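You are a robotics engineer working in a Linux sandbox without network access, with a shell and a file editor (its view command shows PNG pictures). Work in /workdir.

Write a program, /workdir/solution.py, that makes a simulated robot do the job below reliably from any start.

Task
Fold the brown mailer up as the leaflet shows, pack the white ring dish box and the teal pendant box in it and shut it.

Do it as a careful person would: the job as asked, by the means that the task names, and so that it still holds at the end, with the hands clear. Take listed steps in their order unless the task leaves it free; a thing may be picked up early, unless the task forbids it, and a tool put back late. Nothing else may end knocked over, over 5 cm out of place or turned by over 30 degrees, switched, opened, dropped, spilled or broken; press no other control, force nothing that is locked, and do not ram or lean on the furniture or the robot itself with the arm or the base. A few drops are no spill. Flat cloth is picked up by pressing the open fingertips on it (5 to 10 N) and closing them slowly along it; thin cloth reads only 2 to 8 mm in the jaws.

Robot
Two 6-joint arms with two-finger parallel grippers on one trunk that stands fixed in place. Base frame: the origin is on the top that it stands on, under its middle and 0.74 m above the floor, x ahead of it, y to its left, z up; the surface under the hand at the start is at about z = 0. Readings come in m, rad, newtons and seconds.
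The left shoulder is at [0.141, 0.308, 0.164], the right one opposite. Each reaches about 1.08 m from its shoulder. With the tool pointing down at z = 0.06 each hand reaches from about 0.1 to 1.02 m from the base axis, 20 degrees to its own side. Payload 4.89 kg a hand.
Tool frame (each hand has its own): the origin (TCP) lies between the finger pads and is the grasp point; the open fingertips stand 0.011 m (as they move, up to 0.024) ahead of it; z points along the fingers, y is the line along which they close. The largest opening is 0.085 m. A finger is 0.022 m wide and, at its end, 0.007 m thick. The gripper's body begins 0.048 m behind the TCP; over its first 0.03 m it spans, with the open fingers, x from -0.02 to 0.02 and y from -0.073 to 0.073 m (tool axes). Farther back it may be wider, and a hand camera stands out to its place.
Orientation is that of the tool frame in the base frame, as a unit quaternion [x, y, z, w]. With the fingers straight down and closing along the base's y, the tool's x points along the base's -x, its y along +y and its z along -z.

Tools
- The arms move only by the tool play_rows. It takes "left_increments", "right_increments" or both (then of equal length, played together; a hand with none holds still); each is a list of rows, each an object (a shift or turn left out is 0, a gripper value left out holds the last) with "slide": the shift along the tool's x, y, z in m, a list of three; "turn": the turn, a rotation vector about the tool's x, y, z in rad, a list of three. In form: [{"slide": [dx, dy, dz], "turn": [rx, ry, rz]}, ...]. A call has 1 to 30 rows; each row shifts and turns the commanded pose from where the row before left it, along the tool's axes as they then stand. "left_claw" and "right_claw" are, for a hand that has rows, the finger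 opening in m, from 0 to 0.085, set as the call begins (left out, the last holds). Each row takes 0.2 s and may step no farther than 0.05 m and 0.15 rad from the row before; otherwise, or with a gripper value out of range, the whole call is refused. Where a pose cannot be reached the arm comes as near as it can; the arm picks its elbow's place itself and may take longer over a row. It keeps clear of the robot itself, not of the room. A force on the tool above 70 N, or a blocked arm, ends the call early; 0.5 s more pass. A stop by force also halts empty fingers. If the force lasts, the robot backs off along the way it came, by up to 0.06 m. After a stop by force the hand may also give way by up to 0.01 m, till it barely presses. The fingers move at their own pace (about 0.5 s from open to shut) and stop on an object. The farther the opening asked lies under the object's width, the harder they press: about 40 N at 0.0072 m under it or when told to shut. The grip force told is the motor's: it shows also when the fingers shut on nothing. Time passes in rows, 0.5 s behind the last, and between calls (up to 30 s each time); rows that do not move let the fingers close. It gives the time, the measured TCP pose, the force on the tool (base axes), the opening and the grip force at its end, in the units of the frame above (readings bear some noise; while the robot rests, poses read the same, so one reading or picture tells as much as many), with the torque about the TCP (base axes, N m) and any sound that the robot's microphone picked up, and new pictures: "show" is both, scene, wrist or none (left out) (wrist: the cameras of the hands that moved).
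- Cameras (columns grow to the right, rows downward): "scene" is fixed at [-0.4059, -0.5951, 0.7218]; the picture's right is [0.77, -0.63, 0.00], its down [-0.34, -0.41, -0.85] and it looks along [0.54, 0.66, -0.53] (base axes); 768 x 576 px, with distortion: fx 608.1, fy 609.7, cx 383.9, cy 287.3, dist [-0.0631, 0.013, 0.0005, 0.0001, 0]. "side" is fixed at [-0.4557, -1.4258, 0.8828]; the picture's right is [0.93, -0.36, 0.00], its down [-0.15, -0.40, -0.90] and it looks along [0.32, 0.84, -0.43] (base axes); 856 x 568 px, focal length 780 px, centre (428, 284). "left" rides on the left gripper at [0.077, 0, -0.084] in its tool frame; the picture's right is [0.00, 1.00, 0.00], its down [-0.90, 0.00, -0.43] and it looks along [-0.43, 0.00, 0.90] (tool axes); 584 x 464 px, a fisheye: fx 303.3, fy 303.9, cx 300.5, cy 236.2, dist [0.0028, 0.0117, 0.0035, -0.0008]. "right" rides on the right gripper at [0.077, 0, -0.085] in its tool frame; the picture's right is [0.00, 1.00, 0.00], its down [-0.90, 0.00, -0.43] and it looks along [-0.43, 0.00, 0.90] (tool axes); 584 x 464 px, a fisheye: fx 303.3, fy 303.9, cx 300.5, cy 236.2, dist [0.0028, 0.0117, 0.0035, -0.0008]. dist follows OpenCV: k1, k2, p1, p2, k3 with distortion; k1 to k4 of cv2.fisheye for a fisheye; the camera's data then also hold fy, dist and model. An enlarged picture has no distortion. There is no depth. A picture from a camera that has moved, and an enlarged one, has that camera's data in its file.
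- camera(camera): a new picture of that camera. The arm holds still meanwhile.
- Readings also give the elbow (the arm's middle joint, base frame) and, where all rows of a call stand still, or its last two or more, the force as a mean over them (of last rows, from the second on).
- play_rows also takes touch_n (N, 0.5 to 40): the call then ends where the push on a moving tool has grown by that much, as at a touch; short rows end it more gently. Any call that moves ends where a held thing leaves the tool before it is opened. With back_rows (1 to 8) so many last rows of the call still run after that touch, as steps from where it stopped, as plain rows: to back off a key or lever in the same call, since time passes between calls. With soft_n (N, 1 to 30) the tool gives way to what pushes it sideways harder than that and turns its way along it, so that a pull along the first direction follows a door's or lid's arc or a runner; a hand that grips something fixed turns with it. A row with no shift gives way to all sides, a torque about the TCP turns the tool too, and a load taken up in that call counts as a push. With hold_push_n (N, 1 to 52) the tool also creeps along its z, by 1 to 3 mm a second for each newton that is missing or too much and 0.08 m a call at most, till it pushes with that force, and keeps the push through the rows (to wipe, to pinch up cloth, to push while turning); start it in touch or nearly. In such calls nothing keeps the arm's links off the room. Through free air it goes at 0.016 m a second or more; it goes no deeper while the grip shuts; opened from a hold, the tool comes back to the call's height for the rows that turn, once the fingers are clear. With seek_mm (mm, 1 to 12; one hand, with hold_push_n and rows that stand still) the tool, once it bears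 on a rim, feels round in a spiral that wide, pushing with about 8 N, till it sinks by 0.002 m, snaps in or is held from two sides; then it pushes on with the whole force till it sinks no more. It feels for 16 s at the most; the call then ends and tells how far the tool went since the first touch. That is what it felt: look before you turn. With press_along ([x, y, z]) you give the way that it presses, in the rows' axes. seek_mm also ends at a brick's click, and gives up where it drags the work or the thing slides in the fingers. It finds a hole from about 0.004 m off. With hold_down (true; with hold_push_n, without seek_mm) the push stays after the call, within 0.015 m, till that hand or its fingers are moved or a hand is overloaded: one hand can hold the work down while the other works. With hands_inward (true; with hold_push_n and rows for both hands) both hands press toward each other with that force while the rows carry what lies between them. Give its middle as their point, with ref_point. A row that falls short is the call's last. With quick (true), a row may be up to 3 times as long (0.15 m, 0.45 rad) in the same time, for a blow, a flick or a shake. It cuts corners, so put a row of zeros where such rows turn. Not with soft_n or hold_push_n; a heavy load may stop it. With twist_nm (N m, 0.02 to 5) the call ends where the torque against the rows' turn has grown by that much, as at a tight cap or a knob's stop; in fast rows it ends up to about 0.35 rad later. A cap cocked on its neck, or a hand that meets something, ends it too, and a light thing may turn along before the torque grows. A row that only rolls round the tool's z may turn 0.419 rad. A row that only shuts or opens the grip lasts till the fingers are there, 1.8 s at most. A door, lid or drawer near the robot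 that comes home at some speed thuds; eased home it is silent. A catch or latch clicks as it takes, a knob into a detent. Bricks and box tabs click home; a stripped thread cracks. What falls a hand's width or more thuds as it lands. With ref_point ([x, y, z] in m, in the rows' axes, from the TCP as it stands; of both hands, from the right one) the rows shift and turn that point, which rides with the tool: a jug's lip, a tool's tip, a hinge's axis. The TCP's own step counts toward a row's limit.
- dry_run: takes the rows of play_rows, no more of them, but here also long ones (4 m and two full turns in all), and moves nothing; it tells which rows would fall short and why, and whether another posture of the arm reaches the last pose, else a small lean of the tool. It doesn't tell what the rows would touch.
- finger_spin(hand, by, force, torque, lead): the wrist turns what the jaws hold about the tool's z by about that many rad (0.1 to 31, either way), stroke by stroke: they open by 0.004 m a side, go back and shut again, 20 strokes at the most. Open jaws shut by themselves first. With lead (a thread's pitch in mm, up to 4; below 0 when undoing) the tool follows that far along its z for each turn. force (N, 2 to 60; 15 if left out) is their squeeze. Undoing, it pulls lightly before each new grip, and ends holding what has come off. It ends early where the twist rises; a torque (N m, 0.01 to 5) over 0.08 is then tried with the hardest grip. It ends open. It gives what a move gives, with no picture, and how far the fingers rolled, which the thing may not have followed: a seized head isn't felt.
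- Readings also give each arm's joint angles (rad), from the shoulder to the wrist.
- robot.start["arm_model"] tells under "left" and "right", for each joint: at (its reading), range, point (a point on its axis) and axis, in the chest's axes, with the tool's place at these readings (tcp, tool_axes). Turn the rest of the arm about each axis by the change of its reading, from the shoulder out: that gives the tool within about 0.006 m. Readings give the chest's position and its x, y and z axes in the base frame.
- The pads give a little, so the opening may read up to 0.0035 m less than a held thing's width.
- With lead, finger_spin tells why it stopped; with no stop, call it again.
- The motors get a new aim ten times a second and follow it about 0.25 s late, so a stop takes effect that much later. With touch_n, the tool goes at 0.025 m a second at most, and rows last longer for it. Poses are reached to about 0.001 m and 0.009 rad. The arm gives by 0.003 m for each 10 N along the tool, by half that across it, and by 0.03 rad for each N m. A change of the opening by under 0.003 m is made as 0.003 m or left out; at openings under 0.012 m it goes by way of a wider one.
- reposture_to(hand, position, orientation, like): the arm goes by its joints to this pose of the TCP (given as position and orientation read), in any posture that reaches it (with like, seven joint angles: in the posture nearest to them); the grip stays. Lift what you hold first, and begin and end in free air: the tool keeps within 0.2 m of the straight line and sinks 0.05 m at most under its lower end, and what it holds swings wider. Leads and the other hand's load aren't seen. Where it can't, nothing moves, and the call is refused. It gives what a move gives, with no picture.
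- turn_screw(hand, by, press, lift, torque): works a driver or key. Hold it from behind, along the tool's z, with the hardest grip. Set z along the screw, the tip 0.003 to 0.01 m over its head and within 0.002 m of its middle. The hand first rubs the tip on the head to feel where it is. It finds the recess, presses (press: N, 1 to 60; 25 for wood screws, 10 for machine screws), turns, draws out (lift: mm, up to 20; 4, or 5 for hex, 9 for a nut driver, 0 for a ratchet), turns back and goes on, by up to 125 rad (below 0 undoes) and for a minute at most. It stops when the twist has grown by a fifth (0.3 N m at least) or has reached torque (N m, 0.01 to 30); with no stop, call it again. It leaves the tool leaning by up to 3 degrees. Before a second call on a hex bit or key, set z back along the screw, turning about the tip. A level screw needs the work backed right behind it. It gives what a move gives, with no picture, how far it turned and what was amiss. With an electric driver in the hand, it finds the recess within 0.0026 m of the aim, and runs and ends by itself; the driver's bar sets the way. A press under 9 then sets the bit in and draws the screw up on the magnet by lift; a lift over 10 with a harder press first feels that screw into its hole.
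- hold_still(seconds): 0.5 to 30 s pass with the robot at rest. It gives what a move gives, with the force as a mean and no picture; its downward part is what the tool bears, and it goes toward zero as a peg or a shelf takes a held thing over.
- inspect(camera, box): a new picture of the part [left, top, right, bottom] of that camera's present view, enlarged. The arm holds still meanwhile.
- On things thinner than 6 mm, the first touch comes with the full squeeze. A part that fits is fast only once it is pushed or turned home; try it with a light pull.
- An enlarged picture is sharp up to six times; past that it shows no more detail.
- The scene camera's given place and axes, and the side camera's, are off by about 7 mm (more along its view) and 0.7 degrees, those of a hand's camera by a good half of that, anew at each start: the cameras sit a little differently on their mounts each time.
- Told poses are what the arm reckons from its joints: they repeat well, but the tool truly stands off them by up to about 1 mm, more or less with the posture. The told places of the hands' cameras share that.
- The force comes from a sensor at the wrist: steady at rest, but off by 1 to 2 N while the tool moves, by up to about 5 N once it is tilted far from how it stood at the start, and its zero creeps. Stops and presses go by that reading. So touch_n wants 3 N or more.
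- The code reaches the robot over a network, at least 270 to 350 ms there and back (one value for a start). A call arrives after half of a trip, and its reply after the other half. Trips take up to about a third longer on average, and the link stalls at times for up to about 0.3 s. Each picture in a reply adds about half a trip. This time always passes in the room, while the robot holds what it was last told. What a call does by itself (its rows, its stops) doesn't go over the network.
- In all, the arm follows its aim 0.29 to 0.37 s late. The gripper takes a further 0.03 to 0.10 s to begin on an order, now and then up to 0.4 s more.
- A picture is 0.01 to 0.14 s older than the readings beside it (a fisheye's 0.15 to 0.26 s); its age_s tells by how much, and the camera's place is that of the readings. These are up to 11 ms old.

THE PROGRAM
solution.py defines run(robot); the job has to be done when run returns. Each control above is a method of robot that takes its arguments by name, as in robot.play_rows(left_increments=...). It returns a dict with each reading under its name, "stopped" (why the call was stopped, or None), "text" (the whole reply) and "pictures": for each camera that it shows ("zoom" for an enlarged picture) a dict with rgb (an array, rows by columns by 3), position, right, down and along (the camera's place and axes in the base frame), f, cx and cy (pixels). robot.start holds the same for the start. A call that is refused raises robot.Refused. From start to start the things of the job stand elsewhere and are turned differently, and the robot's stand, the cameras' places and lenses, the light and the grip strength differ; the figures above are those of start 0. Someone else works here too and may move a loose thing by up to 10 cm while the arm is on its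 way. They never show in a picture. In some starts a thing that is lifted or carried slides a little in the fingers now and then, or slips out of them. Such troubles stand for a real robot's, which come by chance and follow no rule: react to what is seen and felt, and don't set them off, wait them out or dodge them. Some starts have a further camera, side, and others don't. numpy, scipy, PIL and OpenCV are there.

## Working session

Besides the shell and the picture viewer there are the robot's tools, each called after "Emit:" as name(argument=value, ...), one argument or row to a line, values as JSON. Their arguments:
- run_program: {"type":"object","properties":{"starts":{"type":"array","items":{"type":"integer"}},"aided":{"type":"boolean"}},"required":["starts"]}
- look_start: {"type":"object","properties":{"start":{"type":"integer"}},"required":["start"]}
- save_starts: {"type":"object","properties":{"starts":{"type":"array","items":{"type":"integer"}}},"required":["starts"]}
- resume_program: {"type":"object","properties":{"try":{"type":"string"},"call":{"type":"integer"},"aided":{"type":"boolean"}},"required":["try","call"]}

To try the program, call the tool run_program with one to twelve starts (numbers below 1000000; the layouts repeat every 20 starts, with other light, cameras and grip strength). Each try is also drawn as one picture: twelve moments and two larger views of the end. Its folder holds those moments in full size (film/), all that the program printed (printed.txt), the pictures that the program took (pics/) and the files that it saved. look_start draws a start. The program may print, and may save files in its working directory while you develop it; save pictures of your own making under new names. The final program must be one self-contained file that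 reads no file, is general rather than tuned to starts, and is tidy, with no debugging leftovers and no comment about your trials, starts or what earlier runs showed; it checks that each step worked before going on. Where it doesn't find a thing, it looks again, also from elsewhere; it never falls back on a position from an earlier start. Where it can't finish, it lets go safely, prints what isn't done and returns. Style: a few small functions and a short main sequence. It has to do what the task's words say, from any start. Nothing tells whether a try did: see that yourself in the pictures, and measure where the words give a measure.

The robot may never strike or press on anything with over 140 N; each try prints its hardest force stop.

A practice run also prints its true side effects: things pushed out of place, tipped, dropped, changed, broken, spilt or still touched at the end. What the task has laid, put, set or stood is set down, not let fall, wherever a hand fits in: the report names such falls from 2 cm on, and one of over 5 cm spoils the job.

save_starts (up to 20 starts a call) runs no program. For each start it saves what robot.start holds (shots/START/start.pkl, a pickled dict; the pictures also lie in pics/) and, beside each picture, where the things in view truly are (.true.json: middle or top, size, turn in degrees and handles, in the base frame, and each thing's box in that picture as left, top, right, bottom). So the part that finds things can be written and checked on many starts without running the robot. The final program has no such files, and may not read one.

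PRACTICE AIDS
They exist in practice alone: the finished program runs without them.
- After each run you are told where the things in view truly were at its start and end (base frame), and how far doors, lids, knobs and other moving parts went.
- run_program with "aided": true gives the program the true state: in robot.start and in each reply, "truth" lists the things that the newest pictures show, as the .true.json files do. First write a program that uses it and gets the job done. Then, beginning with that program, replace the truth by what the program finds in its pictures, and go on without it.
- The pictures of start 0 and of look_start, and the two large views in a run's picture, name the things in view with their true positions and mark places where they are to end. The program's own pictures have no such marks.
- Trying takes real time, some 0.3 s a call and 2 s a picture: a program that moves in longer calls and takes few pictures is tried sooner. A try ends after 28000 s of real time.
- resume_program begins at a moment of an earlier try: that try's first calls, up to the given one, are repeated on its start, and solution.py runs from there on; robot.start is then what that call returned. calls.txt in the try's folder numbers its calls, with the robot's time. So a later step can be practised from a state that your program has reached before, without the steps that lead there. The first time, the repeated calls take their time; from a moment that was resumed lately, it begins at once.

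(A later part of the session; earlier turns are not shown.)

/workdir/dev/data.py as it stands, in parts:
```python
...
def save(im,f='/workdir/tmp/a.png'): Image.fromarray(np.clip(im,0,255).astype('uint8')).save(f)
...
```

Emit:
run_program(
  starts=[140,141,142,143,144,145,146,147,148,149],
)

```text
start 140: the program ran to its end; ended at 726 s after 285 calls; force stops 1, the hardest at 70 N; side effects: none; picture: runs/052_start140/film.png
truly, at the start (base frame, m): brown mailer middle [0.001, 0.211, 0.002], turned -82.0 degrees; white ring dish box middle [0.228, -0.122, 0.01], turned 6.0 degrees; brown mailer inside top [0.005, 0.211, 0.003], turned -82.0 degrees; teal pendant box middle [0.301, -0.309, 0.009], turned -127.0 degrees; mailer leaflet middle [0.381, 0.18, 0.133], turned -90.0 degrees; brown mailer right lid wing middle [0.179, 0.135, 0.002], turned to 0.0 degrees (shut 90.0, open 0.0); brown mailer tuck flap middle [0.242, 0.245, 0.002], turned to -0.0 degrees (shut 90.0, open 0.0); brown mailer left lid wing middle [0.151, 0.333, 0.002], turned to 0.0 degrees (shut 90.0, open 0.0)
truly, at the end (base frame, m): brown mailer middle [0.22, -0.006, 0.002], turned -88.0 degrees; white ring dish box middle [0.218, -0.007, 0.013], turned -89.0 degrees; brown mailer inside top [0.224, -0.006, 0.003], turned -88.0 degrees; teal pendant box middle [0.22, -0.008, 0.032], turned 92.0 degrees; brown mailer left wall top middle [0.217, 0.079, 0.064], turned to 88.1 degrees (shut 90.0, open 0.0); brown mailer right wall top middle [0.223, -0.091, 0.064], turned to 89.2 degrees (shut 90.0, open 0.0); brown mailer lid middle [0.221, -0.006, 0.061], turned to 91.5 degrees (shut 90.0, open 0.0); brown mailer left lid wing middle [0.219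, 0.067, 0.039], turned to 99.9 degrees (shut 90.0, open 0.0); brown mailer left inner wall middle [0.217, 0.076, 0.033], turned to 91.3 degrees (shut 90.0, open 0.0); brown mailer left outer wall middle [0.217, 0.083, 0.033], turned to 89.6 degrees (shut 90.0, open 0.0); brown mailer left front ear middle [0.187, 0.078, 0.031], turned to 89.4 degrees (shut 90.0, open 0.0); brown mailer left back ear middle [0.246, 0.08, 0.031], turned to 89.5 degrees (shut 90.0, open 0.0); brown mailer right lid wing middle [0.224, -0.078, 0.039], turned to 100.9 degrees (shut 90.0, open 0.0); brown mailer right back ear middle [0.252, -0.09, 0.031], turned to 89.5 degrees (shut 90.0, open 0.0); brown mailer right outer wall middle [0.223, -0.094, 0.033], turned to 89.6 degrees (shut 90.0, open 0.0); brown mailer right inner wall middle [0.223, -0.087, 0.033], turned to 90.1 degrees (shut 90.0, open 0.0)
truly, parts that move: brown mailer right lid wing turns from 90 (shut) to 0 (open) degrees: 0 at the start, 0 to 172 on the way, 100.9 at the end; brown mailer tuck flap turns from 90 (shut) to 0 (open) degrees: -0 at the start, -9.9 to 108.1 on the way, 88.1 at the end; brown mailer left lid wing turns from 90 (shut) to 0 (open) degrees: 0 at the start, 0 to 170.6 on the way, 99.9 at the end; brown mailer lid turns from 90 (shut) to 0 (open) degrees: -0 at the start, -9 to 91.5 on the way, 91.5 at the end; brown mailer right back ear turns from 90 (shut) to 0 (open) degrees: 0 at the start, -16 to 158.6 on the way, 89.5 at the end; brown mailer back wall turns from 90 (shut) to 0 (open) degrees: -0 at the start, -0 to 143.3 on the way, 91 at the end; brown mailer right outer wall turns from 90 (shut) to 0 (open) degrees: -0 at the start, -0 to 90.4 on the way, 89.6 at the end; brown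 mailer right wall top turns from 90 (shut) to 0 (open) degrees: 0 at the start, 0 to 99.4 on the way, 89.2 at the end

start 141: the program ran to its end; ended at 790 s after 302 calls; force stops 0; side effects: none; picture: runs/052_start141/film.png
truly, at the start (base frame, m): brown mailer middle [0.107, 0.17, 0.002], turned -126.0 degrees; white ring dish box middle [0.221, -0.137, 0.01], turned -73.0 degrees; brown mailer inside top [0.111, 0.168, 0.003], turned -126.0 degrees; teal pendant box middle [0.042, -0.185, 0.009], turned 106.0 degrees; mailer leaflet middle [0.462, 0.022, 0.133], turned -95.0 degrees; brown mailer tuck flap middle [0.304, 0.027, 0.002], turned to -0.0 degrees (shut 90.0, open 0.0); brown mailer lid middle [0.241, 0.073, 0.002], turned to -0.0 degrees (shut 90.0, open 0.0); brown mailer left lid wing middle [0.3, 0.153, 0.002], turned to 0.0 degrees (shut 90.0, open 0.0); brown mailer right lid wing middle [0.182, -0.008, 0.002], turned to 0.0 degrees (shut 90.0, open 0.0)
truly, at the end (base frame, m): brown mailer middle [0.224, -0.005, 0.002], turned -88.0 degrees; white ring dish box middle [0.221, -0.006, 0.013], turned 92.0 degrees; brown mailer inside top [0.228, -0.005, 0.003], turned -88.0 degrees; teal pendant box middle [0.222, -0.006, 0.032], turned 2.0 degrees; brown mailer left wall top middle [0.221, 0.08, 0.064], turned to 88.3 degrees (shut 90.0, open 0.0); brown mailer right wall top middle [0.227, -0.09, 0.063], turned to 91.4 degrees (shut 90.0, open 0.0); brown mailer lid middle [0.224, -0.005, 0.061], turned to 91.5 degrees (shut 90.0, open 0.0); brown mailer left lid wing middle [0.223, 0.068, 0.039], turned to 100.2 degrees (shut 90.0, open 0.0); brown mailer left inner wall middle [0.221, 0.076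, 0.033], turned to 91.0 degrees (shut 90.0, open 0.0); brown mailer left outer wall middle [0.221, 0.083, 0.033], turned to 89.6 degrees (shut 90.0, open 0.0); brown mailer left back ear middle [0.25, 0.081, 0.031], turned to 89.5 degrees (shut 90.0, open 0.0); brown mailer right lid wing middle [0.228, -0.078, 0.039], turned to 100.9 degrees (shut 90.0, open 0.0); brown mailer right back ear middle [0.256, -0.089, 0.031], turned to 89.5 degrees (shut 90.0, open 0.0); brown mailer right outer wall middle [0.227, -0.094, 0.033], turned to 89.6 degrees (shut 90.0, open 0.0); brown mailer right inner wall middle [0.227, -0.086, 0.033], turned to 88.0 degrees (shut 90.0, open 0.0); brown mailer right front ear middle [0.197, -0.091, 0.031], turned to 89.5 degrees (shut 90.0, open 0.0)
truly, parts that move: brown mailer tuck flap turns from 90 (shut) to 0 (open) degrees: -0 at the start, -9.9 to 106.9 on the way, 88.1 at the end; brown mailer lid turns from 90 (shut) to 0 (open) degrees: -0 at the start, -8.1 to 91.5 on the way, 91.5 at the end; brown mailer left lid wing turns from 90 (shut) to 0 (open) degrees: 0 at the start, 0 to 172 on the way, 100.2 at the end; brown mailer right lid wing turns from 90 (shut) to 0 (open) degrees: 0 at the start, 0 to 172 on the way, 100.9 at the end; brown mailer left back ear turns from 90 (shut) to 0 (open) degrees: 0 at the start, -18 to 152.3 on the way, 89.5 at the end; brown mailer back wall turns from 90 (shut) to 0 (open) degrees: -0 at the start, -0.1 to 144.1 on the way, 91 at the end; brown mailer left outer wall turns from 90 (shut) to 0 (open) degrees: -0 at the start, -16 to 90.4 on the way, 89.6 at the end; brown mailer left wall top turns from 90 (shut) to 0 (open) degrees: 0 at the start, 0 to 95.7 on the way, 88.3 at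 the end

start 142: the program ran to its end; ended at 695 s after 272 calls; force stops 0; side effects: none; picture: runs/052_start142/film.png
truly, at the start (base frame, m): brown mailer middle [0.085, 0.219, 0.002], turned -72.0 degrees; white ring dish box middle [0.385, -0.321, 0.01], turned 115.0 degrees; brown mailer inside top [0.089, 0.22, 0.003], turned -72.0 degrees; teal pendant box middle [0.137, -0.196, 0.009], turned 88.0 degrees; mailer leaflet middle [0.499, 0.065, 0.133], turned -82.0 degrees; brown mailer tuck flap middle [0.317, 0.293, 0.002], turned to -0.0 degrees (shut 90.0, open 0.0); brown mailer lid middle [0.243, 0.269, 0.002], turned to -0.0 degrees (shut 90.0, open 0.0); brown mailer left lid wing middle [0.213, 0.364, 0.002], turned to 0.0 degrees (shut 90.0, open 0.0)
truly, at the end (base frame, m): brown mailer middle [0.225, -0.002, 0.002], turned -88.0 degrees; white ring dish box middle [0.222, -0.003, 0.013], turned -89.0 degrees; brown mailer inside top [0.229, -0.002, 0.003], turned -88.0 degrees; teal pendant box middle [0.223, -0.003, 0.032], turned 92.0 degrees; brown mailer left wall top middle [0.222, 0.083, 0.063], turned to 91.1 degrees (shut 90.0, open 0.0); brown mailer right wall top middle [0.228, -0.088, 0.063], turned to 91.1 degrees (shut 90.0, open 0.0); brown mailer lid middle [0.225, -0.002, 0.061], turned to 91.5 degrees (shut 90.0, open 0.0); brown mailer left lid wing middle [0.224, 0.07, 0.039], turned to 100.8 degrees (shut 90.0, open 0.0); brown mailer left outer wall middle [0.222, 0.086, 0.033], turned to 89.6 degrees (shut 90.0, open 0.0); brown mailer left inner wall middle [0.222, 0.079, 0.033], turned to 88.2 degrees (shut 90.0, open 0.0); brown mailer left front ear middle [0.192, 0.082,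 0.031], turned to 89.5 degrees (shut 90.0, open 0.0); brown mailer right lid wing middle [0.229, -0.075, 0.039], turned to 101.1 degrees (shut 90.0, open 0.0); brown mailer right back ear middle [0.257, -0.086, 0.031], turned to 89.5 degrees (shut 90.0, open 0.0); brown mailer right outer wall middle [0.228, -0.091, 0.033], turned to 89.6 degrees (shut 90.0, open 0.0); brown mailer right inner wall middle [0.228, -0.084, 0.033], turned to 88.2 degrees (shut 90.0, open 0.0); brown mailer right front ear middle [0.198, -0.089, 0.031], turned to 89.5 degrees (shut 90.0, open 0.0)
truly, parts that move: brown mailer tuck flap turns from 90 (shut) to 0 (open) degrees: -0 at the start, -9.8 to 105.8 on the way, 88.1 at the end; brown mailer lid turns from 90 (shut) to 0 (open) degrees: -0 at the start, -7.9 to 91.5 on the way, 91.5 at the end; brown mailer left lid wing turns from 90 (shut) to 0 (open) degrees: 0 at the start, 0 to 172 on the way, 100.8 at the end; brown mailer right lid wing turns from 90 (shut) to 0 (open) degrees: 0 at the start, 0 to 172 on the way, 101.1 at the end; brown mailer right back ear turns from 90 (shut) to 0 (open) degrees: 0 at the start, -17.6 to 156.1 on the way, 89.5 at the end; brown mailer back wall turns from 90 (shut) to 0 (open) degrees: -0 at the start, -0 to 144 on the way, 91 at the end; brown mailer right outer wall turns from 90 (shut) to 0 (open) degrees: -0 at the start, -0 to 90.4 on the way, 89.6 at the end; brown mailer right wall top turns from 90 (shut) to 0 (open) degrees: 0 at the start, 0 to 99.4 on the way, 91.1 at the end

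start 143: the program ran to its end; ended at 740 s after 285 calls; force stops 0; side effects: none; picture: runs/052_start143/film.png
truly, at the start (base frame, m): brown mailer middle [0.115, 0.229, 0.002], turned -62.0 degrees; white ring dish box middle [0.032, -0.194, 0.01], turned 59.0 degrees; brown mailer inside top [0.119, 0.23, 0.003], turned -62.0 degrees; teal pendant box middle [0.358, -0.012, 0.009], turned -120.0 degrees; brown mailer right inner wall middle [0.204, 0.063, 0.002], turned to 0.0 degrees (shut 90.0, open 0.0); brown mailer right lid wing middle [0.308, 0.219, 0.002], turned to 0.0 degrees (shut 90.0, open 0.0); brown mailer right back ear middle [0.239, 0.172, 0.002], turned to 0.0 degrees (shut 90.0, open 0.0); mailer leaflet middle [0.495, 0.316, 0.133], turned -93.0 degrees; brown mailer right wall top middle [0.188, 0.093, 0.002], turned to 0.0 degrees (shut 90.0, open 0.0); brown mailer right outer wall middle [0.172, 0.123, 0.002], turned to -0.0 degrees (shut 90.0, open 0.0); brown mailer lid middle [0.261, 0.307, 0.002], turned to -0.0 degrees (shut 90.0, open 0.0); brown mailer back wall middle [0.189, 0.268, 0.002], turned to -0.0 degrees (shut 90.0, open 0.0); brown mailer right front ear middle [0.094, 0.095, 0.002], turned to -0.0 degrees (shut 90.0, open 0.0); brown mailer tuck flap middle [0.33, 0.344, 0.002], turned to -0.0 degrees (shut 90.0, open 0.0)
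truly, at the end (base frame, m): brown mailer middle [0.225, -0.001, 0.002], turned -90.0 degrees; white ring dish box middle [0.222, -0.001, 0.013], turned -90.0 degrees; brown mailer inside top [0.229, -0.001, 0.003], turned -90.0 degrees; teal pendant box middle [0.224, -0.002, 0.032], turned 0.0 degrees; brown mailer left wall top middle [0.225, 0.084, 0.064], turned to 88.3 degrees (shut 90.0, open 0.0); brown mailer right wall top middle [0.225, -0.086, 0.064], turned to 88.5 degrees (shut 90.0, open 0.0); brown mailer lid middle [0.225, -0.001, 0.061], turned to 91.5 degrees (shut 90.0, open 0.0); brown mailer left lid wing middle [0.226, 0.072, 0.039], turned to 99.8 degrees (shut 90.0, open 0.0); brown mailer left inner wall middle [0.225, 0.08, 0.033], turned to 91.0 degrees (shut 90.0, open 0.0); brown mailer left outer wall middle [0.225, 0.087, 0.033], turned to 89.6 degrees (shut 90.0, open 0.0); brown mailer left front ear middle [0.195, 0.084, 0.031], turned to 89.5 degrees (shut 90.0, open 0.0); brown mailer left back ear middle [0.253, 0.084, 0.031], turned to 89.5 degrees (shut 90.0, open 0.0); brown mailer right lid wing middle [0.226, -0.074, 0.039], turned to 101.2 degrees (shut 90.0, open 0.0); brown mailer right back ear middle [0.254, -0.086, 0.031], turned to 89.5 degrees (shut 90.0, open 0.0); brown mailer right outer wall middle [0.225, -0.09, 0.033], turned to 89.6 degrees (shut 90.0, open 0.0); brown mailer right inner wall middle [0.225, -0.083, 0.033], turned to 90.9 degrees (shut 90.0, open 0.0)
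truly, parts that move: brown mailer right inner wall turns from 90 (shut) to 0 (open) degrees: 0 at the start, -0.1 to 109.5 on the way, 90.9 at the end; brown mailer right lid wing turns from 90 (shut) to 0 (open) degrees: 0 at the start, 0 to 172 on the way, 101.2 at the end; brown mailer right back ear turns from 90 (shut) to 0 (open) degrees: 0 at the start, -18.3 to 155.9 on the way, 89.5 at the end; brown mailer right wall top turns from 90 (shut) to 0 (open) degrees: 0 at the start, 0 to 99.4 on the way, 88.5 at the end; brown mailer right outer wall turns from 90 (shut) to 0 (open) degrees: -0 at the start, -0 to 90.4 on the way, 89.6 at the end; brown mailer lid turns from 90 (shut) to 0 (open) degrees: -0 at the start, -8.2 to 91.5 on the way, 91.5 at the end; brown mailer back wall turns from 90 (shut) to 0 (open) degrees: -0 at the start, -0 to 144.2 on the way, 91 at the end; brown mailer right front ear turns from 90 (shut) to 0 (open) degrees: -0 at the start, -9 to 155 on the way, 89.5 at the end

start 144: the program ran to its end; ended at 791 s after 308 calls; force stops 0; side effects: none; picture: runs/052_start144/film.png
truly, at the start (base frame, m): brown mailer middle [0.044, 0.194, 0.002], turned -98.0 degrees; white ring dish box middle [0.184, -0.086, 0.01], turned -138.0 degrees; brown mailer inside top [0.048, 0.194, 0.003], turned -98.0 degrees; teal pendant box middle [0.152, -0.259, 0.009], turned 124.0 degrees; mailer leaflet middle [0.467, 0.12, 0.133], turned -79.0 degrees; brown mailer tuck flap middle [0.285, 0.161, 0.002], turned to -0.0 degrees (shut 90.0, open 0.0); brown mailer right lid wing middle [0.194, 0.073, 0.002], turned to 0.0 degrees (shut 90.0, open 0.0); brown mailer lid middle [0.208, 0.172, 0.002],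 turned to -0.0 degrees (shut 90.0, open 0.0); brown mailer left lid wing middle [0.221, 0.271, 0.002], turned to 0.0 degrees (shut 90.0, open 0.0); brown mailer right back ear middle [0.11, 0.076, 0.002], turned to 0.0 degrees (shut 90.0, open 0.0); brown mailer back wall middle [0.127, 0.183, 0.002], turned to -0.0 degrees (shut 90.0, open 0.0)
truly, at the end (base frame, m): brown mailer middle [0.225, -0.003, 0.002], turned -88.0 degrees; white ring dish box middle [0.222, -0.004, 0.013], turned -88.0 degrees; brown mailer inside top [0.229, -0.003, 0.003], turned -88.0 degrees; brown mailer left wall top middle [0.222, 0.082, 0.064], turned to 89.9 degrees (shut 90.0, open 0.0); brown mailer right wall top middle [0.228, -0.089, 0.063], turned to 91.1 degrees (shut 90.0, open 0.0); brown mailer lid middle [0.225, -0.003, 0.061], turned to 91.5 degrees (shut 90.0, open 0.0); brown mailer left lid wing middle [0.223, 0.069, 0.039], turned to 101.0 degrees (shut 90.0, open 0.0); brown mailer left inner wall middle [0.222, 0.078, 0.033], turned to 89.4 degrees (shut 90.0, open 0.0); brown mailer left outer wall middle [0.221, 0.085, 0.033], turned to 89.6 degrees (shut 90.0, open 0.0); brown mailer left front ear middle [0.192, 0.081, 0.031], turned to 89.5 degrees (shut 90.0, open 0.0); brown mailer left back ear middle [0.25, 0.083, 0.031], turned to 89.5 degrees (shut 90.0, open 0.0); brown mailer right lid wing middle [0.229, -0.076, 0.039], turned to 101.0 degrees (shut 90.0, open 0.0); brown mailer right back ear middle [0.257, -0.087, 0.031], turned to 89.5 degrees (shut 90.0, open 0.0); brown mailer right outer wall middle [0.228, -0.092, 0.033], turned to 89.6 degrees (shut 90.0, open 0.0); brown mailer right inner wall middle [0.228, -0.085, 0.033], turned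 to 88.2 degrees (shut 90.0, open 0.0); brown mailer right front ear middle [0.198, -0.09, 0.031], turned to 89.5 degrees (shut 90.0, open 0.0)
truly, parts that move: brown mailer tuck flap turns from 90 (shut) to 0 (open) degrees: -0 at the start, -8.9 to 108 on the way, 88.1 at the end; brown mailer right lid wing turns from 90 (shut) to 0 (open) degrees: 0 at the start, 0 to 172 on the way, 101 at the end; brown mailer lid turns from 90 (shut) to 0 (open) degrees: -0 at the start, -8.5 to 91.5 on the way, 91.5 at the end; brown mailer left lid wing turns from 90 (shut) to 0 (open) degrees: 0 at the start, 0 to 172 on the way, 101 at the end; brown mailer right back ear turns from 90 (shut) to 0 (open) degrees: 0 at the start, -15.9 to 160.7 on the way, 89.5 at the end; brown mailer back wall turns from 90 (shut) to 0 (open) degrees: -0 at the start, -0.1 to 143.3 on the way, 91.1 at the end; brown mailer left back ear turns from 90 (shut) to 0 (open) degrees: 0 at the start, -15.9 to 151.2 on the way, 89.5 at the end; brown mailer right outer wall turns from 90 (shut) to 0 (open) degrees: -0 at the start, -0.1 to 90.4 on the way, 89.6 at the end

start 145: the program ran to its end; ended at 873 s after 347 calls; force stops 0; side effects: none; picture: runs/052_start145/film.png
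truly, at the start (base frame, m): brown mailer middle [0.113, 0.191, 0.002], turned -111.0 degrees; white ring dish box middle [0.218, -0.168, 0.01], turned -153.0 degrees; brown mailer inside top [0.117, 0.19, 0.003], turned -111.0 degrees; teal pendant box middle [0.179, -0.281, 0.009], turned -60.0 degrees; mailer leaflet middle [0.508, 0.22, 0.133], turned -99.0 degrees; brown mailer tuck flap middle [0.341, 0.104, 0.002], turned to -0.0 degrees (shut 90.0, open 0.0); brown mailer left lid wing middle [0.304, 0.225, 0.002], turned to 0.0 degrees (shut 90.0, open 0.0); brown mailer right lid wing middle [0.232, 0.039, 0.002], turned to 0.0 degrees (shut 90.0, open 0.0); brown mailer lid middle [0.268, 0.132, 0.002], turned to -0.0 degrees (shut 90.0, open 0.0)
truly, at the end (base frame, m): brown mailer middle [0.221, -0.004, 0.002], turned -87.0 degrees; white ring dish box middle [0.22, -0.005, 0.013], turned 92.0 degrees; brown mailer inside top [0.225, -0.004, 0.003], turned -87.0 degrees; teal pendant box middle [0.223, -0.005, 0.032], turned 93.0 degrees; brown mailer left wall top middle [0.217, 0.081, 0.063], turned to 91.7 degrees (shut 90.0, open 0.0); brown mailer right wall top middle [0.226, -0.089, 0.063], turned to 91.4 degrees (shut 90.0, open 0.0); brown mailer lid middle [0.222, -0.004, 0.061], turned to 91.5 degrees (shut 90.0, open 0.0); brown mailer left lid wing middle [0.219, 0.069, 0.039], turned to 100.9 degrees (shut 90.0, open 0.0); brown mailer left outer wall middle [0.217, 0.084, 0.033], turned to 89.6 degrees (shut 90.0, open 0.0); brown mailer left inner wall middle [0.217, 0.077, 0.033], turned to 87.6 degrees (shut 90.0, open 0.0); brown mailer left front ear middle [0.188, 0.08, 0.031], turned to 89.5 degrees (shut 90.0, open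 0.0); brown mailer left back ear middle [0.246, 0.082, 0.031], turned to 89.5 degrees (shut 90.0, open 0.0); brown mailer right lid wing middle [0.226, -0.077, 0.039], turned to 100.4 degrees (shut 90.0, open 0.0); brown mailer right back ear middle [0.255, -0.088, 0.031], turned to 89.5 degrees (shut 90.0, open 0.0); brown mailer right outer wall middle [0.226, -0.092, 0.033], turned to 89.6 degrees (shut 90.0, open 0.0); brown mailer right inner wall middle [0.226, -0.085, 0.033], turned to 87.9 degrees (shut 90.0, open 0.0)
truly, parts that move: brown mailer tuck flap turns from 90 (shut) to 0 (open) degrees: -0 at the start, -9.6 to 107.1 on the way, 88.1 at the end; brown mailer left lid wing turns from 90 (shut) to 0 (open) degrees: 0 at the start, 0 to 172 on the way, 100.9 at the end; brown mailer right lid wing turns from 90 (shut) to 0 (open) degrees: 0 at the start, 0 to 172 on the way, 100.4 at the end; brown mailer lid turns from 90 (shut) to 0 (open) degrees: -0 at the start, -9 to 91.5 on the way, 91.5 at the end; brown mailer back wall turns from 90 (shut) to 0 (open) degrees: -0 at the start, -0.1 to 142.6 on the way, 91 at the end; brown mailer left back ear turns from 90 (shut) to 0 (open) degrees: 0 at the start, -13.5 to 152.6 on the way, 89.5 at the end; brown mailer right back ear turns from 90 (shut) to 0 (open) degrees: 0 at the start, -13.5 to 159.5 on the way, 89.5 at the end; brown mailer left outer wall turns from 90 (shut) to 0 (open) degrees: -0 at the start, -16.5 to 90.4 on the way, 89.6 at the end

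start 146: the program ran to its end; ended at 774 s after 303 calls; force stops 0; side effects: none; picture: runs/052_start146/film.png
truly, at the start (base frame, m): brown mailer middle [0.042, 0.173, 0.002], turned -101.0 degrees; white ring dish box middle [0.327, -0.124, 0.01], turned 128.0 degrees; brown mailer inside top [0.046, 0.173, 0.003], turned -101.0 degrees; teal pendant box middle [0.064, -0.136, 0.009], turned 58.0 degrees; mailer leaflet middle [0.484, 0.227, 0.133], turned -96.0 degrees; brown mailer tuck flap middle [0.281, 0.125, 0.002], turned to -0.0 degrees (shut 90.0, open 0.0); brown mailer lid middle [0.204, 0.141, 0.002], turned to -0.0 degrees (shut 90.0, open 0.0); brown mailer right lid wing middle [0.185, 0.043, 0.002], turned to 0.0 degrees (shut 90.0, open 0.0); brown mailer left lid wing middle [0.224, 0.239, 0.002], turned to 0.0 degrees (shut 90.0, open 0.0)
truly, at the end (base frame, m): brown mailer middle [0.225, -0.005, 0.002], turned -87.0 degrees; white ring dish box middle [0.223, -0.005, 0.013], turned -88.0 degrees; brown mailer inside top [0.229, -0.005, 0.003], turned -87.0 degrees; teal pendant box middle [0.226, -0.004, 0.032], turned 3.0 degrees; brown mailer left wall top middle [0.221, 0.08, 0.064], turned to 88.7 degrees (shut 90.0, open 0.0); brown mailer right wall top middle [0.23, -0.09, 0.063], turned to 92.4 degrees (shut 90.0, open 0.0); brown mailer lid middle [0.226, -0.005, 0.061], turned to 91.5 degrees (shut 90.0, open 0.0); brown mailer left lid wing middle [0.223, 0.068, 0.039], turned to 99.8 degrees (shut 90.0, open 0.0); brown mailer left inner wall middle [0.221, 0.076, 0.033], turned to 90.6 degrees (shut 90.0, open 0.0); brown mailer left outer wall middle [0.22, 0.083, 0.033], turned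 to 89.6 degrees (shut 90.0, open 0.0); brown mailer left front ear middle [0.191, 0.078, 0.031], turned to 89.5 degrees (shut 90.0, open 0.0); brown mailer left back ear middle [0.249, 0.082, 0.031], turned to 89.5 degrees (shut 90.0, open 0.0); brown mailer right lid wing middle [0.231, -0.078, 0.039], turned to 101.1 degrees (shut 90.0, open 0.0); brown mailer right back ear middle [0.259, -0.088, 0.031], turned to 89.5 degrees (shut 90.0, open 0.0); brown mailer right outer wall middle [0.23, -0.093, 0.033], turned to 89.6 degrees (shut 90.0, open 0.0); brown mailer right inner wall middle [0.23, -0.086, 0.033], turned to 86.9 degrees (shut 90.0, open 0.0)
truly, parts that move: brown mailer tuck flap turns from 90 (shut) to 0 (open) degrees: -0 at the start, -9.2 to 107 on the way, 88.1 at the end; brown mailer lid turns from 90 (shut) to 0 (open) degrees: -0 at the start, -9.4 to 91.5 on the way, 91.5 at the end; brown mailer right lid wing turns from 90 (shut) to 0 (open) degrees: 0 at the start, 0 to 172 on the way, 101.1 at the end; brown mailer left lid wing turns from 90 (shut) to 0 (open) degrees: 0 at the start, 0 to 172 on the way, 99.8 at the end; brown mailer back wall turns from 90 (shut) to 0 (open) degrees: -0 at the start, -0 to 142.9 on the way, 91 at the end; brown mailer left back ear turns from 90 (shut) to 0 (open) degrees: 0 at the start, -14.1 to 149.4 on the way, 89.5 at the end; brown mailer right back ear turns from 90 (shut) to 0 (open) degrees: 0 at the start, -14.1 to 159.5 on the way, 89.5 at the end; brown mailer right outer wall turns from 90 (shut) to 0 (open) degrees: -0 at the start, -0.1 to 90.4 on the way, 89.6 at the end

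start 147: the program ran to its end; ended at 750 s after 291 calls; force stops 0; side effects: none; picture: runs/052_start147/film.png
truly, at the start (base frame, m): brown mailer middle [0.147, -0.157, 0.002], turned 90.0 degrees; white ring dish box middle [0.065, 0.104, 0.012], turned -21.0 degrees; brown mailer inside top [0.143, -0.157, 0.003], turned 90.0 degrees; teal pendant box middle [0.217, 0.274, 0.009], turned 43.0 degrees
truly, at the end (base frame, m): brown mailer middle [0.226, 0.003, 0.002], turned -91.0 degrees; white ring dish box middle [0.222, 0.002, 0.013], turned -90.0 degrees; brown mailer inside top [0.23, 0.003, 0.003], turned -91.0 degrees; teal pendant box middle [0.226, 0.004, 0.032], turned 89.0 degrees; brown mailer right wall top middle [0.225, -0.082, 0.064], turned to 87.9 degrees (shut 90.0, open 0.0); brown mailer left wall top middle [0.228, 0.088, 0.064], turned to 90.1 degrees (shut 90.0, open 0.0); brown mailer lid middle [0.227, 0.003, 0.061], turned to 91.5 degrees (shut 90.0, open 0.0); brown mailer right lid wing middle [0.226, -0.07, 0.039], turned to 99.2 degrees (shut 90.0, open 0.0); brown mailer right inner wall middle [0.225, -0.078, 0.033], turned to 91.5 degrees (shut 90.0, open 0.0); brown mailer right outer wall middle [0.225, -0.085, 0.033], turned to 89.6 degrees (shut 90.0, open 0.0); brown mailer right front ear middle [0.195, -0.081, 0.031], turned to 89.4 degrees (shut 90.0, open 0.0); brown mailer right back ear middle [0.254, -0.083, 0.031], turned to 89.5 degrees (shut 90.0, open 0.0); brown mailer left lid wing middle [0.229, 0.076, 0.039], turned to 101.1 degrees (shut 90.0, open 0.0); brown mailer left back ear middle [0.257, 0.088, 0.031], turned to 89.5 degrees (shut 90.0, open 0.0); brown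 mailer left outer wall middle [0.228, 0.092, 0.033], turned to 89.6 degrees (shut 90.0, open 0.0); brown mailer left inner wall middle [0.228, 0.084, 0.033], turned to 89.2 degrees (shut 90.0, open 0.0)
truly, parts that move: brown mailer right inner wall turns from 90 (shut) to 0 (open) degrees: 0 at the start, 0 to 110.2 on the way, 91.5 at the end; brown mailer right front ear turns from 90 (shut) to 0 (open) degrees: -0 at the start, -11.7 to 154.7 on the way, 89.4 at the end; brown mailer right wall top turns from 90 (shut) to 0 (open) degrees: -0 at the start, -0 to 94.3 on the way, 87.9 at the end; brown mailer right outer wall turns from 90 (shut) to 0 (open) degrees: -0 at the start, -17.2 to 90.4 on the way, 89.6 at the end; brown mailer right back ear turns from 90 (shut) to 0 (open) degrees: 0 at the start, -18.8 to 151 on the way, 89.5 at the end; brown mailer right lid wing turns from 90 (shut) to 0 (open) degrees: 0 at the start, 0 to 169.2 on the way, 99.2 at the end; brown mailer front wall turns from 90 (shut) to 0 (open) degrees: -0 at the start, -0 to 140.4 on the way, 89.3 at the end; brown mailer left front ear turns from 90 (shut) to 0 (open) degrees: -0 at the start, -8.4 to 154.3 on the way, 89.5 at the end

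start 148: the program ran to its end; ended at 774 s after 292 calls; force stops 1, the hardest at 70 N; side effects: none; picture: runs/052_start148/film.png
truly, at the start (base frame, m): brown mailer middle [0.242, -0.167, 0.002], turned 91.0 degrees; white ring dish box middle [0.1, 0.116, 0.01], turned 164.0 degrees; brown mailer inside top [0.238, -0.167, 0.003], turned 91.0 degrees; teal pendant box middle [0.237, 0.143, 0.009], turned -63.0 degrees; brown mailer left front ear middle [0.325, -0.274, 0.002], turned to -0.0 degrees (shut 90.0, open 0.0); brown mailer left inner wall middle [0.243, -0.355, 0.002], turned to 0.0 degrees (shut 90.0, open 0.0); brown mailer front wall middle [0.325, -0.166, 0.002], turned to 0.0 degrees (shut 90.0, open 0.0); brown mailer left wall top middle [0.243, -0.321, 0.002], turned to 0.0 degrees (shut 90.0, open 0.0); brown mailer left outer wall middle [0.243, -0.286, 0.002], turned to -0.0 degrees (shut 90.0, open 0.0); brown mailer right front ear middle [0.323, -0.058, 0.002], turned to -0.0 degrees (shut 90.0, open 0.0)
truly, at the end (base frame, m): brown mailer middle [0.224, 0.003, 0.002], turned -92.0 degrees; white ring dish box middle [0.221, 0.003, 0.013], turned 88.0 degrees; brown mailer inside top [0.228, 0.003, 0.003], turned -92.0 degrees; teal pendant box middle [0.222, 0.004, 0.032], turned -92.0 degrees; brown mailer right wall top middle [0.22, -0.082, 0.064], turned to 88.6 degrees (shut 90.0, open 0.0); brown mailer left wall top middle [0.227, 0.089, 0.063], turned to 91.7 degrees (shut 90.0, open 0.0); brown mailer lid middle [0.224, 0.003, 0.061], turned to 91.5 degrees (shut 90.0, open 0.0); brown mailer right lid wing middle [0.222, -0.069, 0.039], turned to 101.2 degrees (shut 90.0, open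 0.0); brown mailer right inner wall middle [0.221, -0.078, 0.033], turned to 90.7 degrees (shut 90.0, open 0.0); brown mailer right outer wall middle [0.22, -0.085, 0.033], turned to 89.6 degrees (shut 90.0, open 0.0); brown mailer right front ear middle [0.191, -0.081, 0.031], turned to 89.5 degrees (shut 90.0, open 0.0); brown mailer right back ear middle [0.249, -0.083, 0.031], turned to 89.5 degrees (shut 90.0, open 0.0); brown mailer left lid wing middle [0.228, 0.076, 0.039], turned to 101.2 degrees (shut 90.0, open 0.0); brown mailer left back ear middle [0.255, 0.087, 0.031], turned to 89.5 degrees (shut 90.0, open 0.0); brown mailer left outer wall middle [0.227, 0.092, 0.033], turned to 89.6 degrees (shut 90.0, open 0.0); brown mailer left inner wall middle [0.226, 0.085, 0.033], turned to 87.7 degrees (shut 90.0, open 0.0)
truly, parts that move: brown mailer left front ear turns from 90 (shut) to 0 (open) degrees: -0 at the start, -6.7 to 156.8 on the way, 89.5 at the end; brown mailer left inner wall turns from 90 (shut) to 0 (open) degrees: 0 at the start, -0.1 to 110.1 on the way, 87.7 at the end; brown mailer front wall turns from 90 (shut) to 0 (open) degrees: 0 at the start, 0 to 139.7 on the way, 89.3 at the end; brown mailer left wall top turns from 90 (shut) to 0 (open) degrees: 0 at the start, 0 to 99.3 on the way, 91.7 at the end; brown mailer left outer wall turns from 90 (shut) to 0 (open) degrees: -0 at the start, -0.1 to 90.4 on the way, 89.6 at the end; brown mailer right front ear turns from 90 (shut) to 0 (open) degrees: -0 at the start, -6.7 to 155.6 on the way, 89.5 at the end; brown mailer right inner wall turns from 90 (shut) to 0 (open) degrees: 0 at the start, 0 to 110.7 on the way, 90.7 at the end; brown mailer right wall top turns from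 90 (shut) to 0 (open) degrees: 0 at the start, 0 to 92.1 on the way, 88.6 at the end

start 149: the program ran to its end; ended at 758 s after 301 calls; force stops 0; side effects: none; picture: runs/052_start149/film.png
truly, at the start (base frame, m): brown mailer middle [0.072, 0.168, 0.002], turned -104.0 degrees; white ring dish box middle [0.44, -0.16, 0.01], turned 83.0 degrees; brown mailer inside top [0.076, 0.167, 0.003], turned -104.0 degrees; teal pendant box middle [0.201, -0.141, 0.009], turned -114.0 degrees; mailer leaflet middle [0.53, 0.244, 0.133], turned -82.0 degrees; brown mailer tuck flap middle [0.308, 0.108, 0.002], turned to -0.0 degrees (shut 90.0, open 0.0)
truly, at the end (base frame, m): brown mailer middle [0.223, -0.005, 0.002], turned -88.0 degrees; white ring dish box middle [0.221, -0.003, 0.013], turned 92.0 degrees; brown mailer inside top [0.227, -0.005, 0.003], turned -88.0 degrees; teal pendant box middle [0.222, -0.006, 0.032], turned -178.0 degrees; brown mailer left wall top middle [0.22, 0.08, 0.064], turned to 87.5 degrees (shut 90.0, open 0.0); brown mailer right wall top middle [0.227, -0.09, 0.063], turned to 91.8 degrees (shut 90.0, open 0.0); brown mailer lid middle [0.224, -0.005, 0.061], turned to 91.5 degrees (shut 90.0, open 0.0); brown mailer left lid wing middle [0.222, 0.067, 0.039], turned to 100.8 degrees (shut 90.0, open 0.0); brown mailer left inner wall middle [0.22, 0.076, 0.033], turned to 91.9 degrees (shut 90.0, open 0.0); brown mailer left outer wall middle [0.22, 0.083, 0.033], turned to 89.6 degrees (shut 90.0, open 0.0); brown mailer left front ear middle [0.19, 0.079, 0.031], turned to 89.5 degrees (shut 90.0, open 0.0); brown mailer left back ear middle [0.249, 0.081, 0.031], turned to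 89.5 degrees (shut 90.0, open 0.0); brown mailer right lid wing middle [0.227, -0.078, 0.039], turned to 101.1 degrees (shut 90.0, open 0.0); brown mailer right back ear middle [0.255, -0.089, 0.031], turned to 89.5 degrees (shut 90.0, open 0.0); brown mailer right outer wall middle [0.227, -0.094, 0.033], turned to 89.6 degrees (shut 90.0, open 0.0); brown mailer right inner wall middle [0.226, -0.087, 0.033], turned to 87.5 degrees (shut 90.0, open 0.0)
truly, parts that move: brown mailer tuck flap turns from 90 (shut) to 0 (open) degrees: -0 at the start, -9.7 to 108.2 on the way, 88.1 at the end; brown mailer lid turns from 90 (shut) to 0 (open) degrees: -0 at the start, -8.6 to 91.5 on the way, 91.5 at the end; brown mailer left lid wing turns from 90 (shut) to 0 (open) degrees: 0 at the start, 0 to 172 on the way, 100.8 at the end; brown mailer back wall turns from 90 (shut) to 0 (open) degrees: -0 at the start, -0.1 to 143.9 on the way, 91 at the end; brown mailer right lid wing turns from 90 (shut) to 0 (open) degrees: 0 at the start, 0 to 172 on the way, 101.1 at the end; brown mailer left back ear turns from 90 (shut) to 0 (open) degrees: 0 at the start, -17.4 to 151.5 on the way, 89.5 at the end; brown mailer right back ear turns from 90 (shut) to 0 (open) degrees: 0 at the start, -17.4 to 157.7 on the way, 89.5 at the end; brown mailer left outer wall turns from 90 (shut) to 0 (open) degrees: -0 at the start, -16.4 to 90.4 on the way, 89.6 at the end
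```

```bash
cd /workdir && for s in 140 141 142 143 144 145 146 147 148 149; do echo "== $s: $(cat runs/052_start$s/printed.txt | head -5)"; done; ls runs/052_start144; ls runs/052_start144/pics | tail -30; ls runs/052_start144/film
```

```text
== 140: 
== 141: 
== 142: 
== 143: 
== 144: 
== 145: 
== 146: 
== 147: 
== 148: 
== 149: 
calls.txt
film
film.png
pics
printed.txt
solution.py
279_right.json
279_right.png
285_right.json
285_right.png
291_left.json
291_left.png
297_left.json
297_left.png
303_right.json
303_right.png
305_right.json
305_right.png
307_right.json
307_right.png
317_right.json
317_right.png
318_right.json
318_right.png
321_right.json
321_right.png
324_right.json
324_right.png
326_right.json
326_right.png
338_right.json
338_right.png
339_right.json
339_right.png
351_right.json
351_right.png
00_0s.png
01_27s.png
02_62s.png
03_96s.png
04_135s.png
05_182s.png
06_235s.png
07_300s.png
08_392s.png
09_516s.png
10_644s.png
11_791s.png
```

View /workdir/runs/052_start144/film.png

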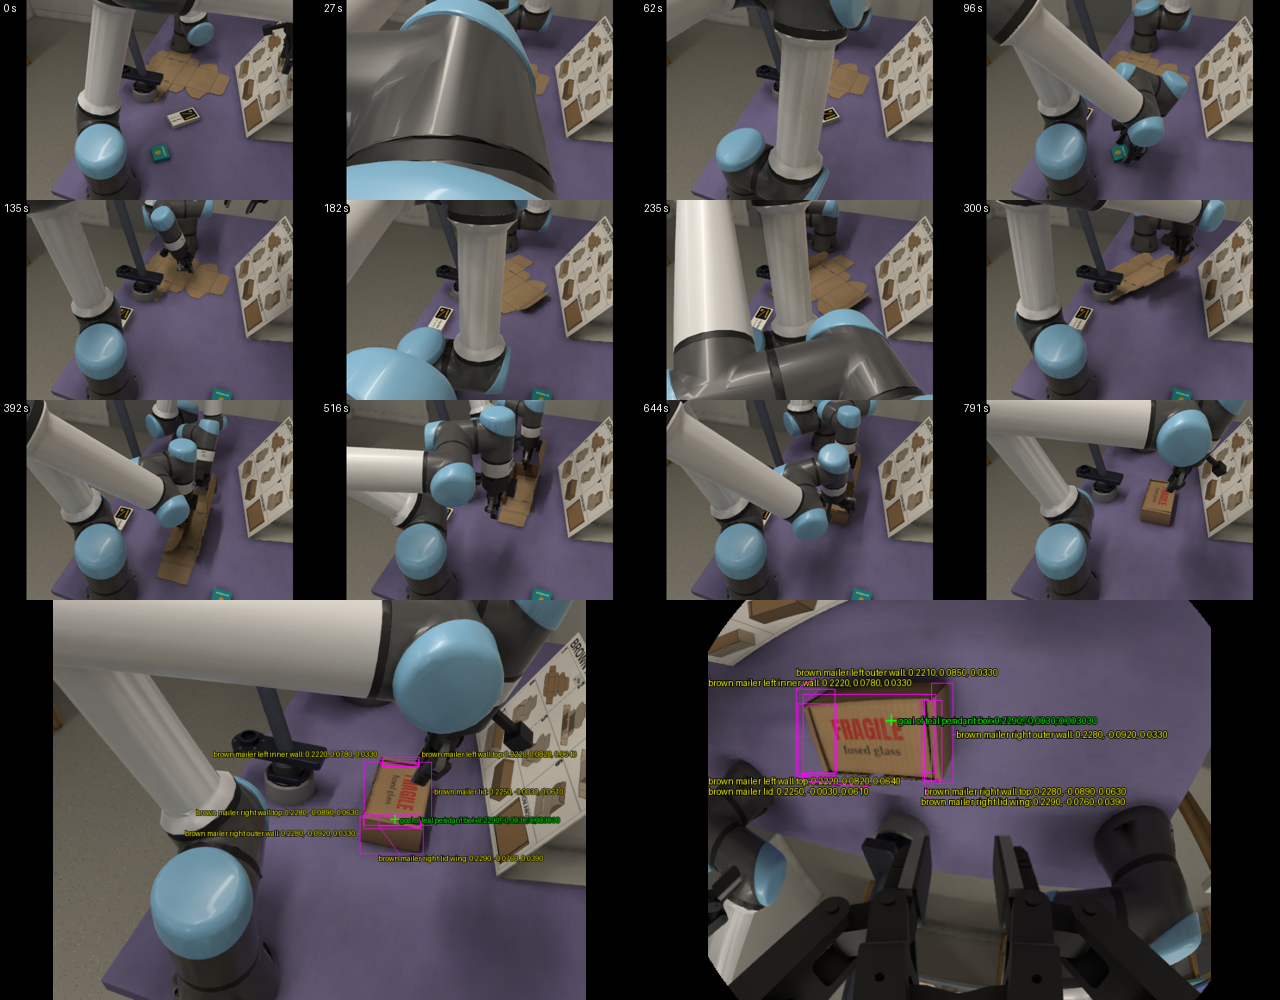

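```bash
cd /workdir && python - <<'E'
from PIL import Image
import glob
fs=[f'runs/052_start144/pics/{n}_right.png' for n in (317,318,326,338,339,351)]
W,H=584,464
im=Image.new('RGB',(3*W,2*H))
for i,f in enumerate(fs): im.paste(Image.open(f),((i%3)*W,(i//3)*H))
im.resize((3*W*3//4,2*H*3//4)).save('tmp/t144.png')
E
grep -n "def run" -A40 solution.py | head -70
```

```text
1434:def run(robot):
1435-    arms = Arms(robot)
1436-    scene, to_do = Scene(arms), list(STEPS)
1437-    try:
1438-        while to_do:
1439-            to_do[0](arms, scene)
1440-            to_do.pop(0)
1441-    except (Failed, robot.Refused) as trouble:
1442-        print(f"Stopped: {trouble}. Not done: {'; '.join(step.__doc__ for step in to_do)}.")
1443-    let_go(arms, 0.26)
```

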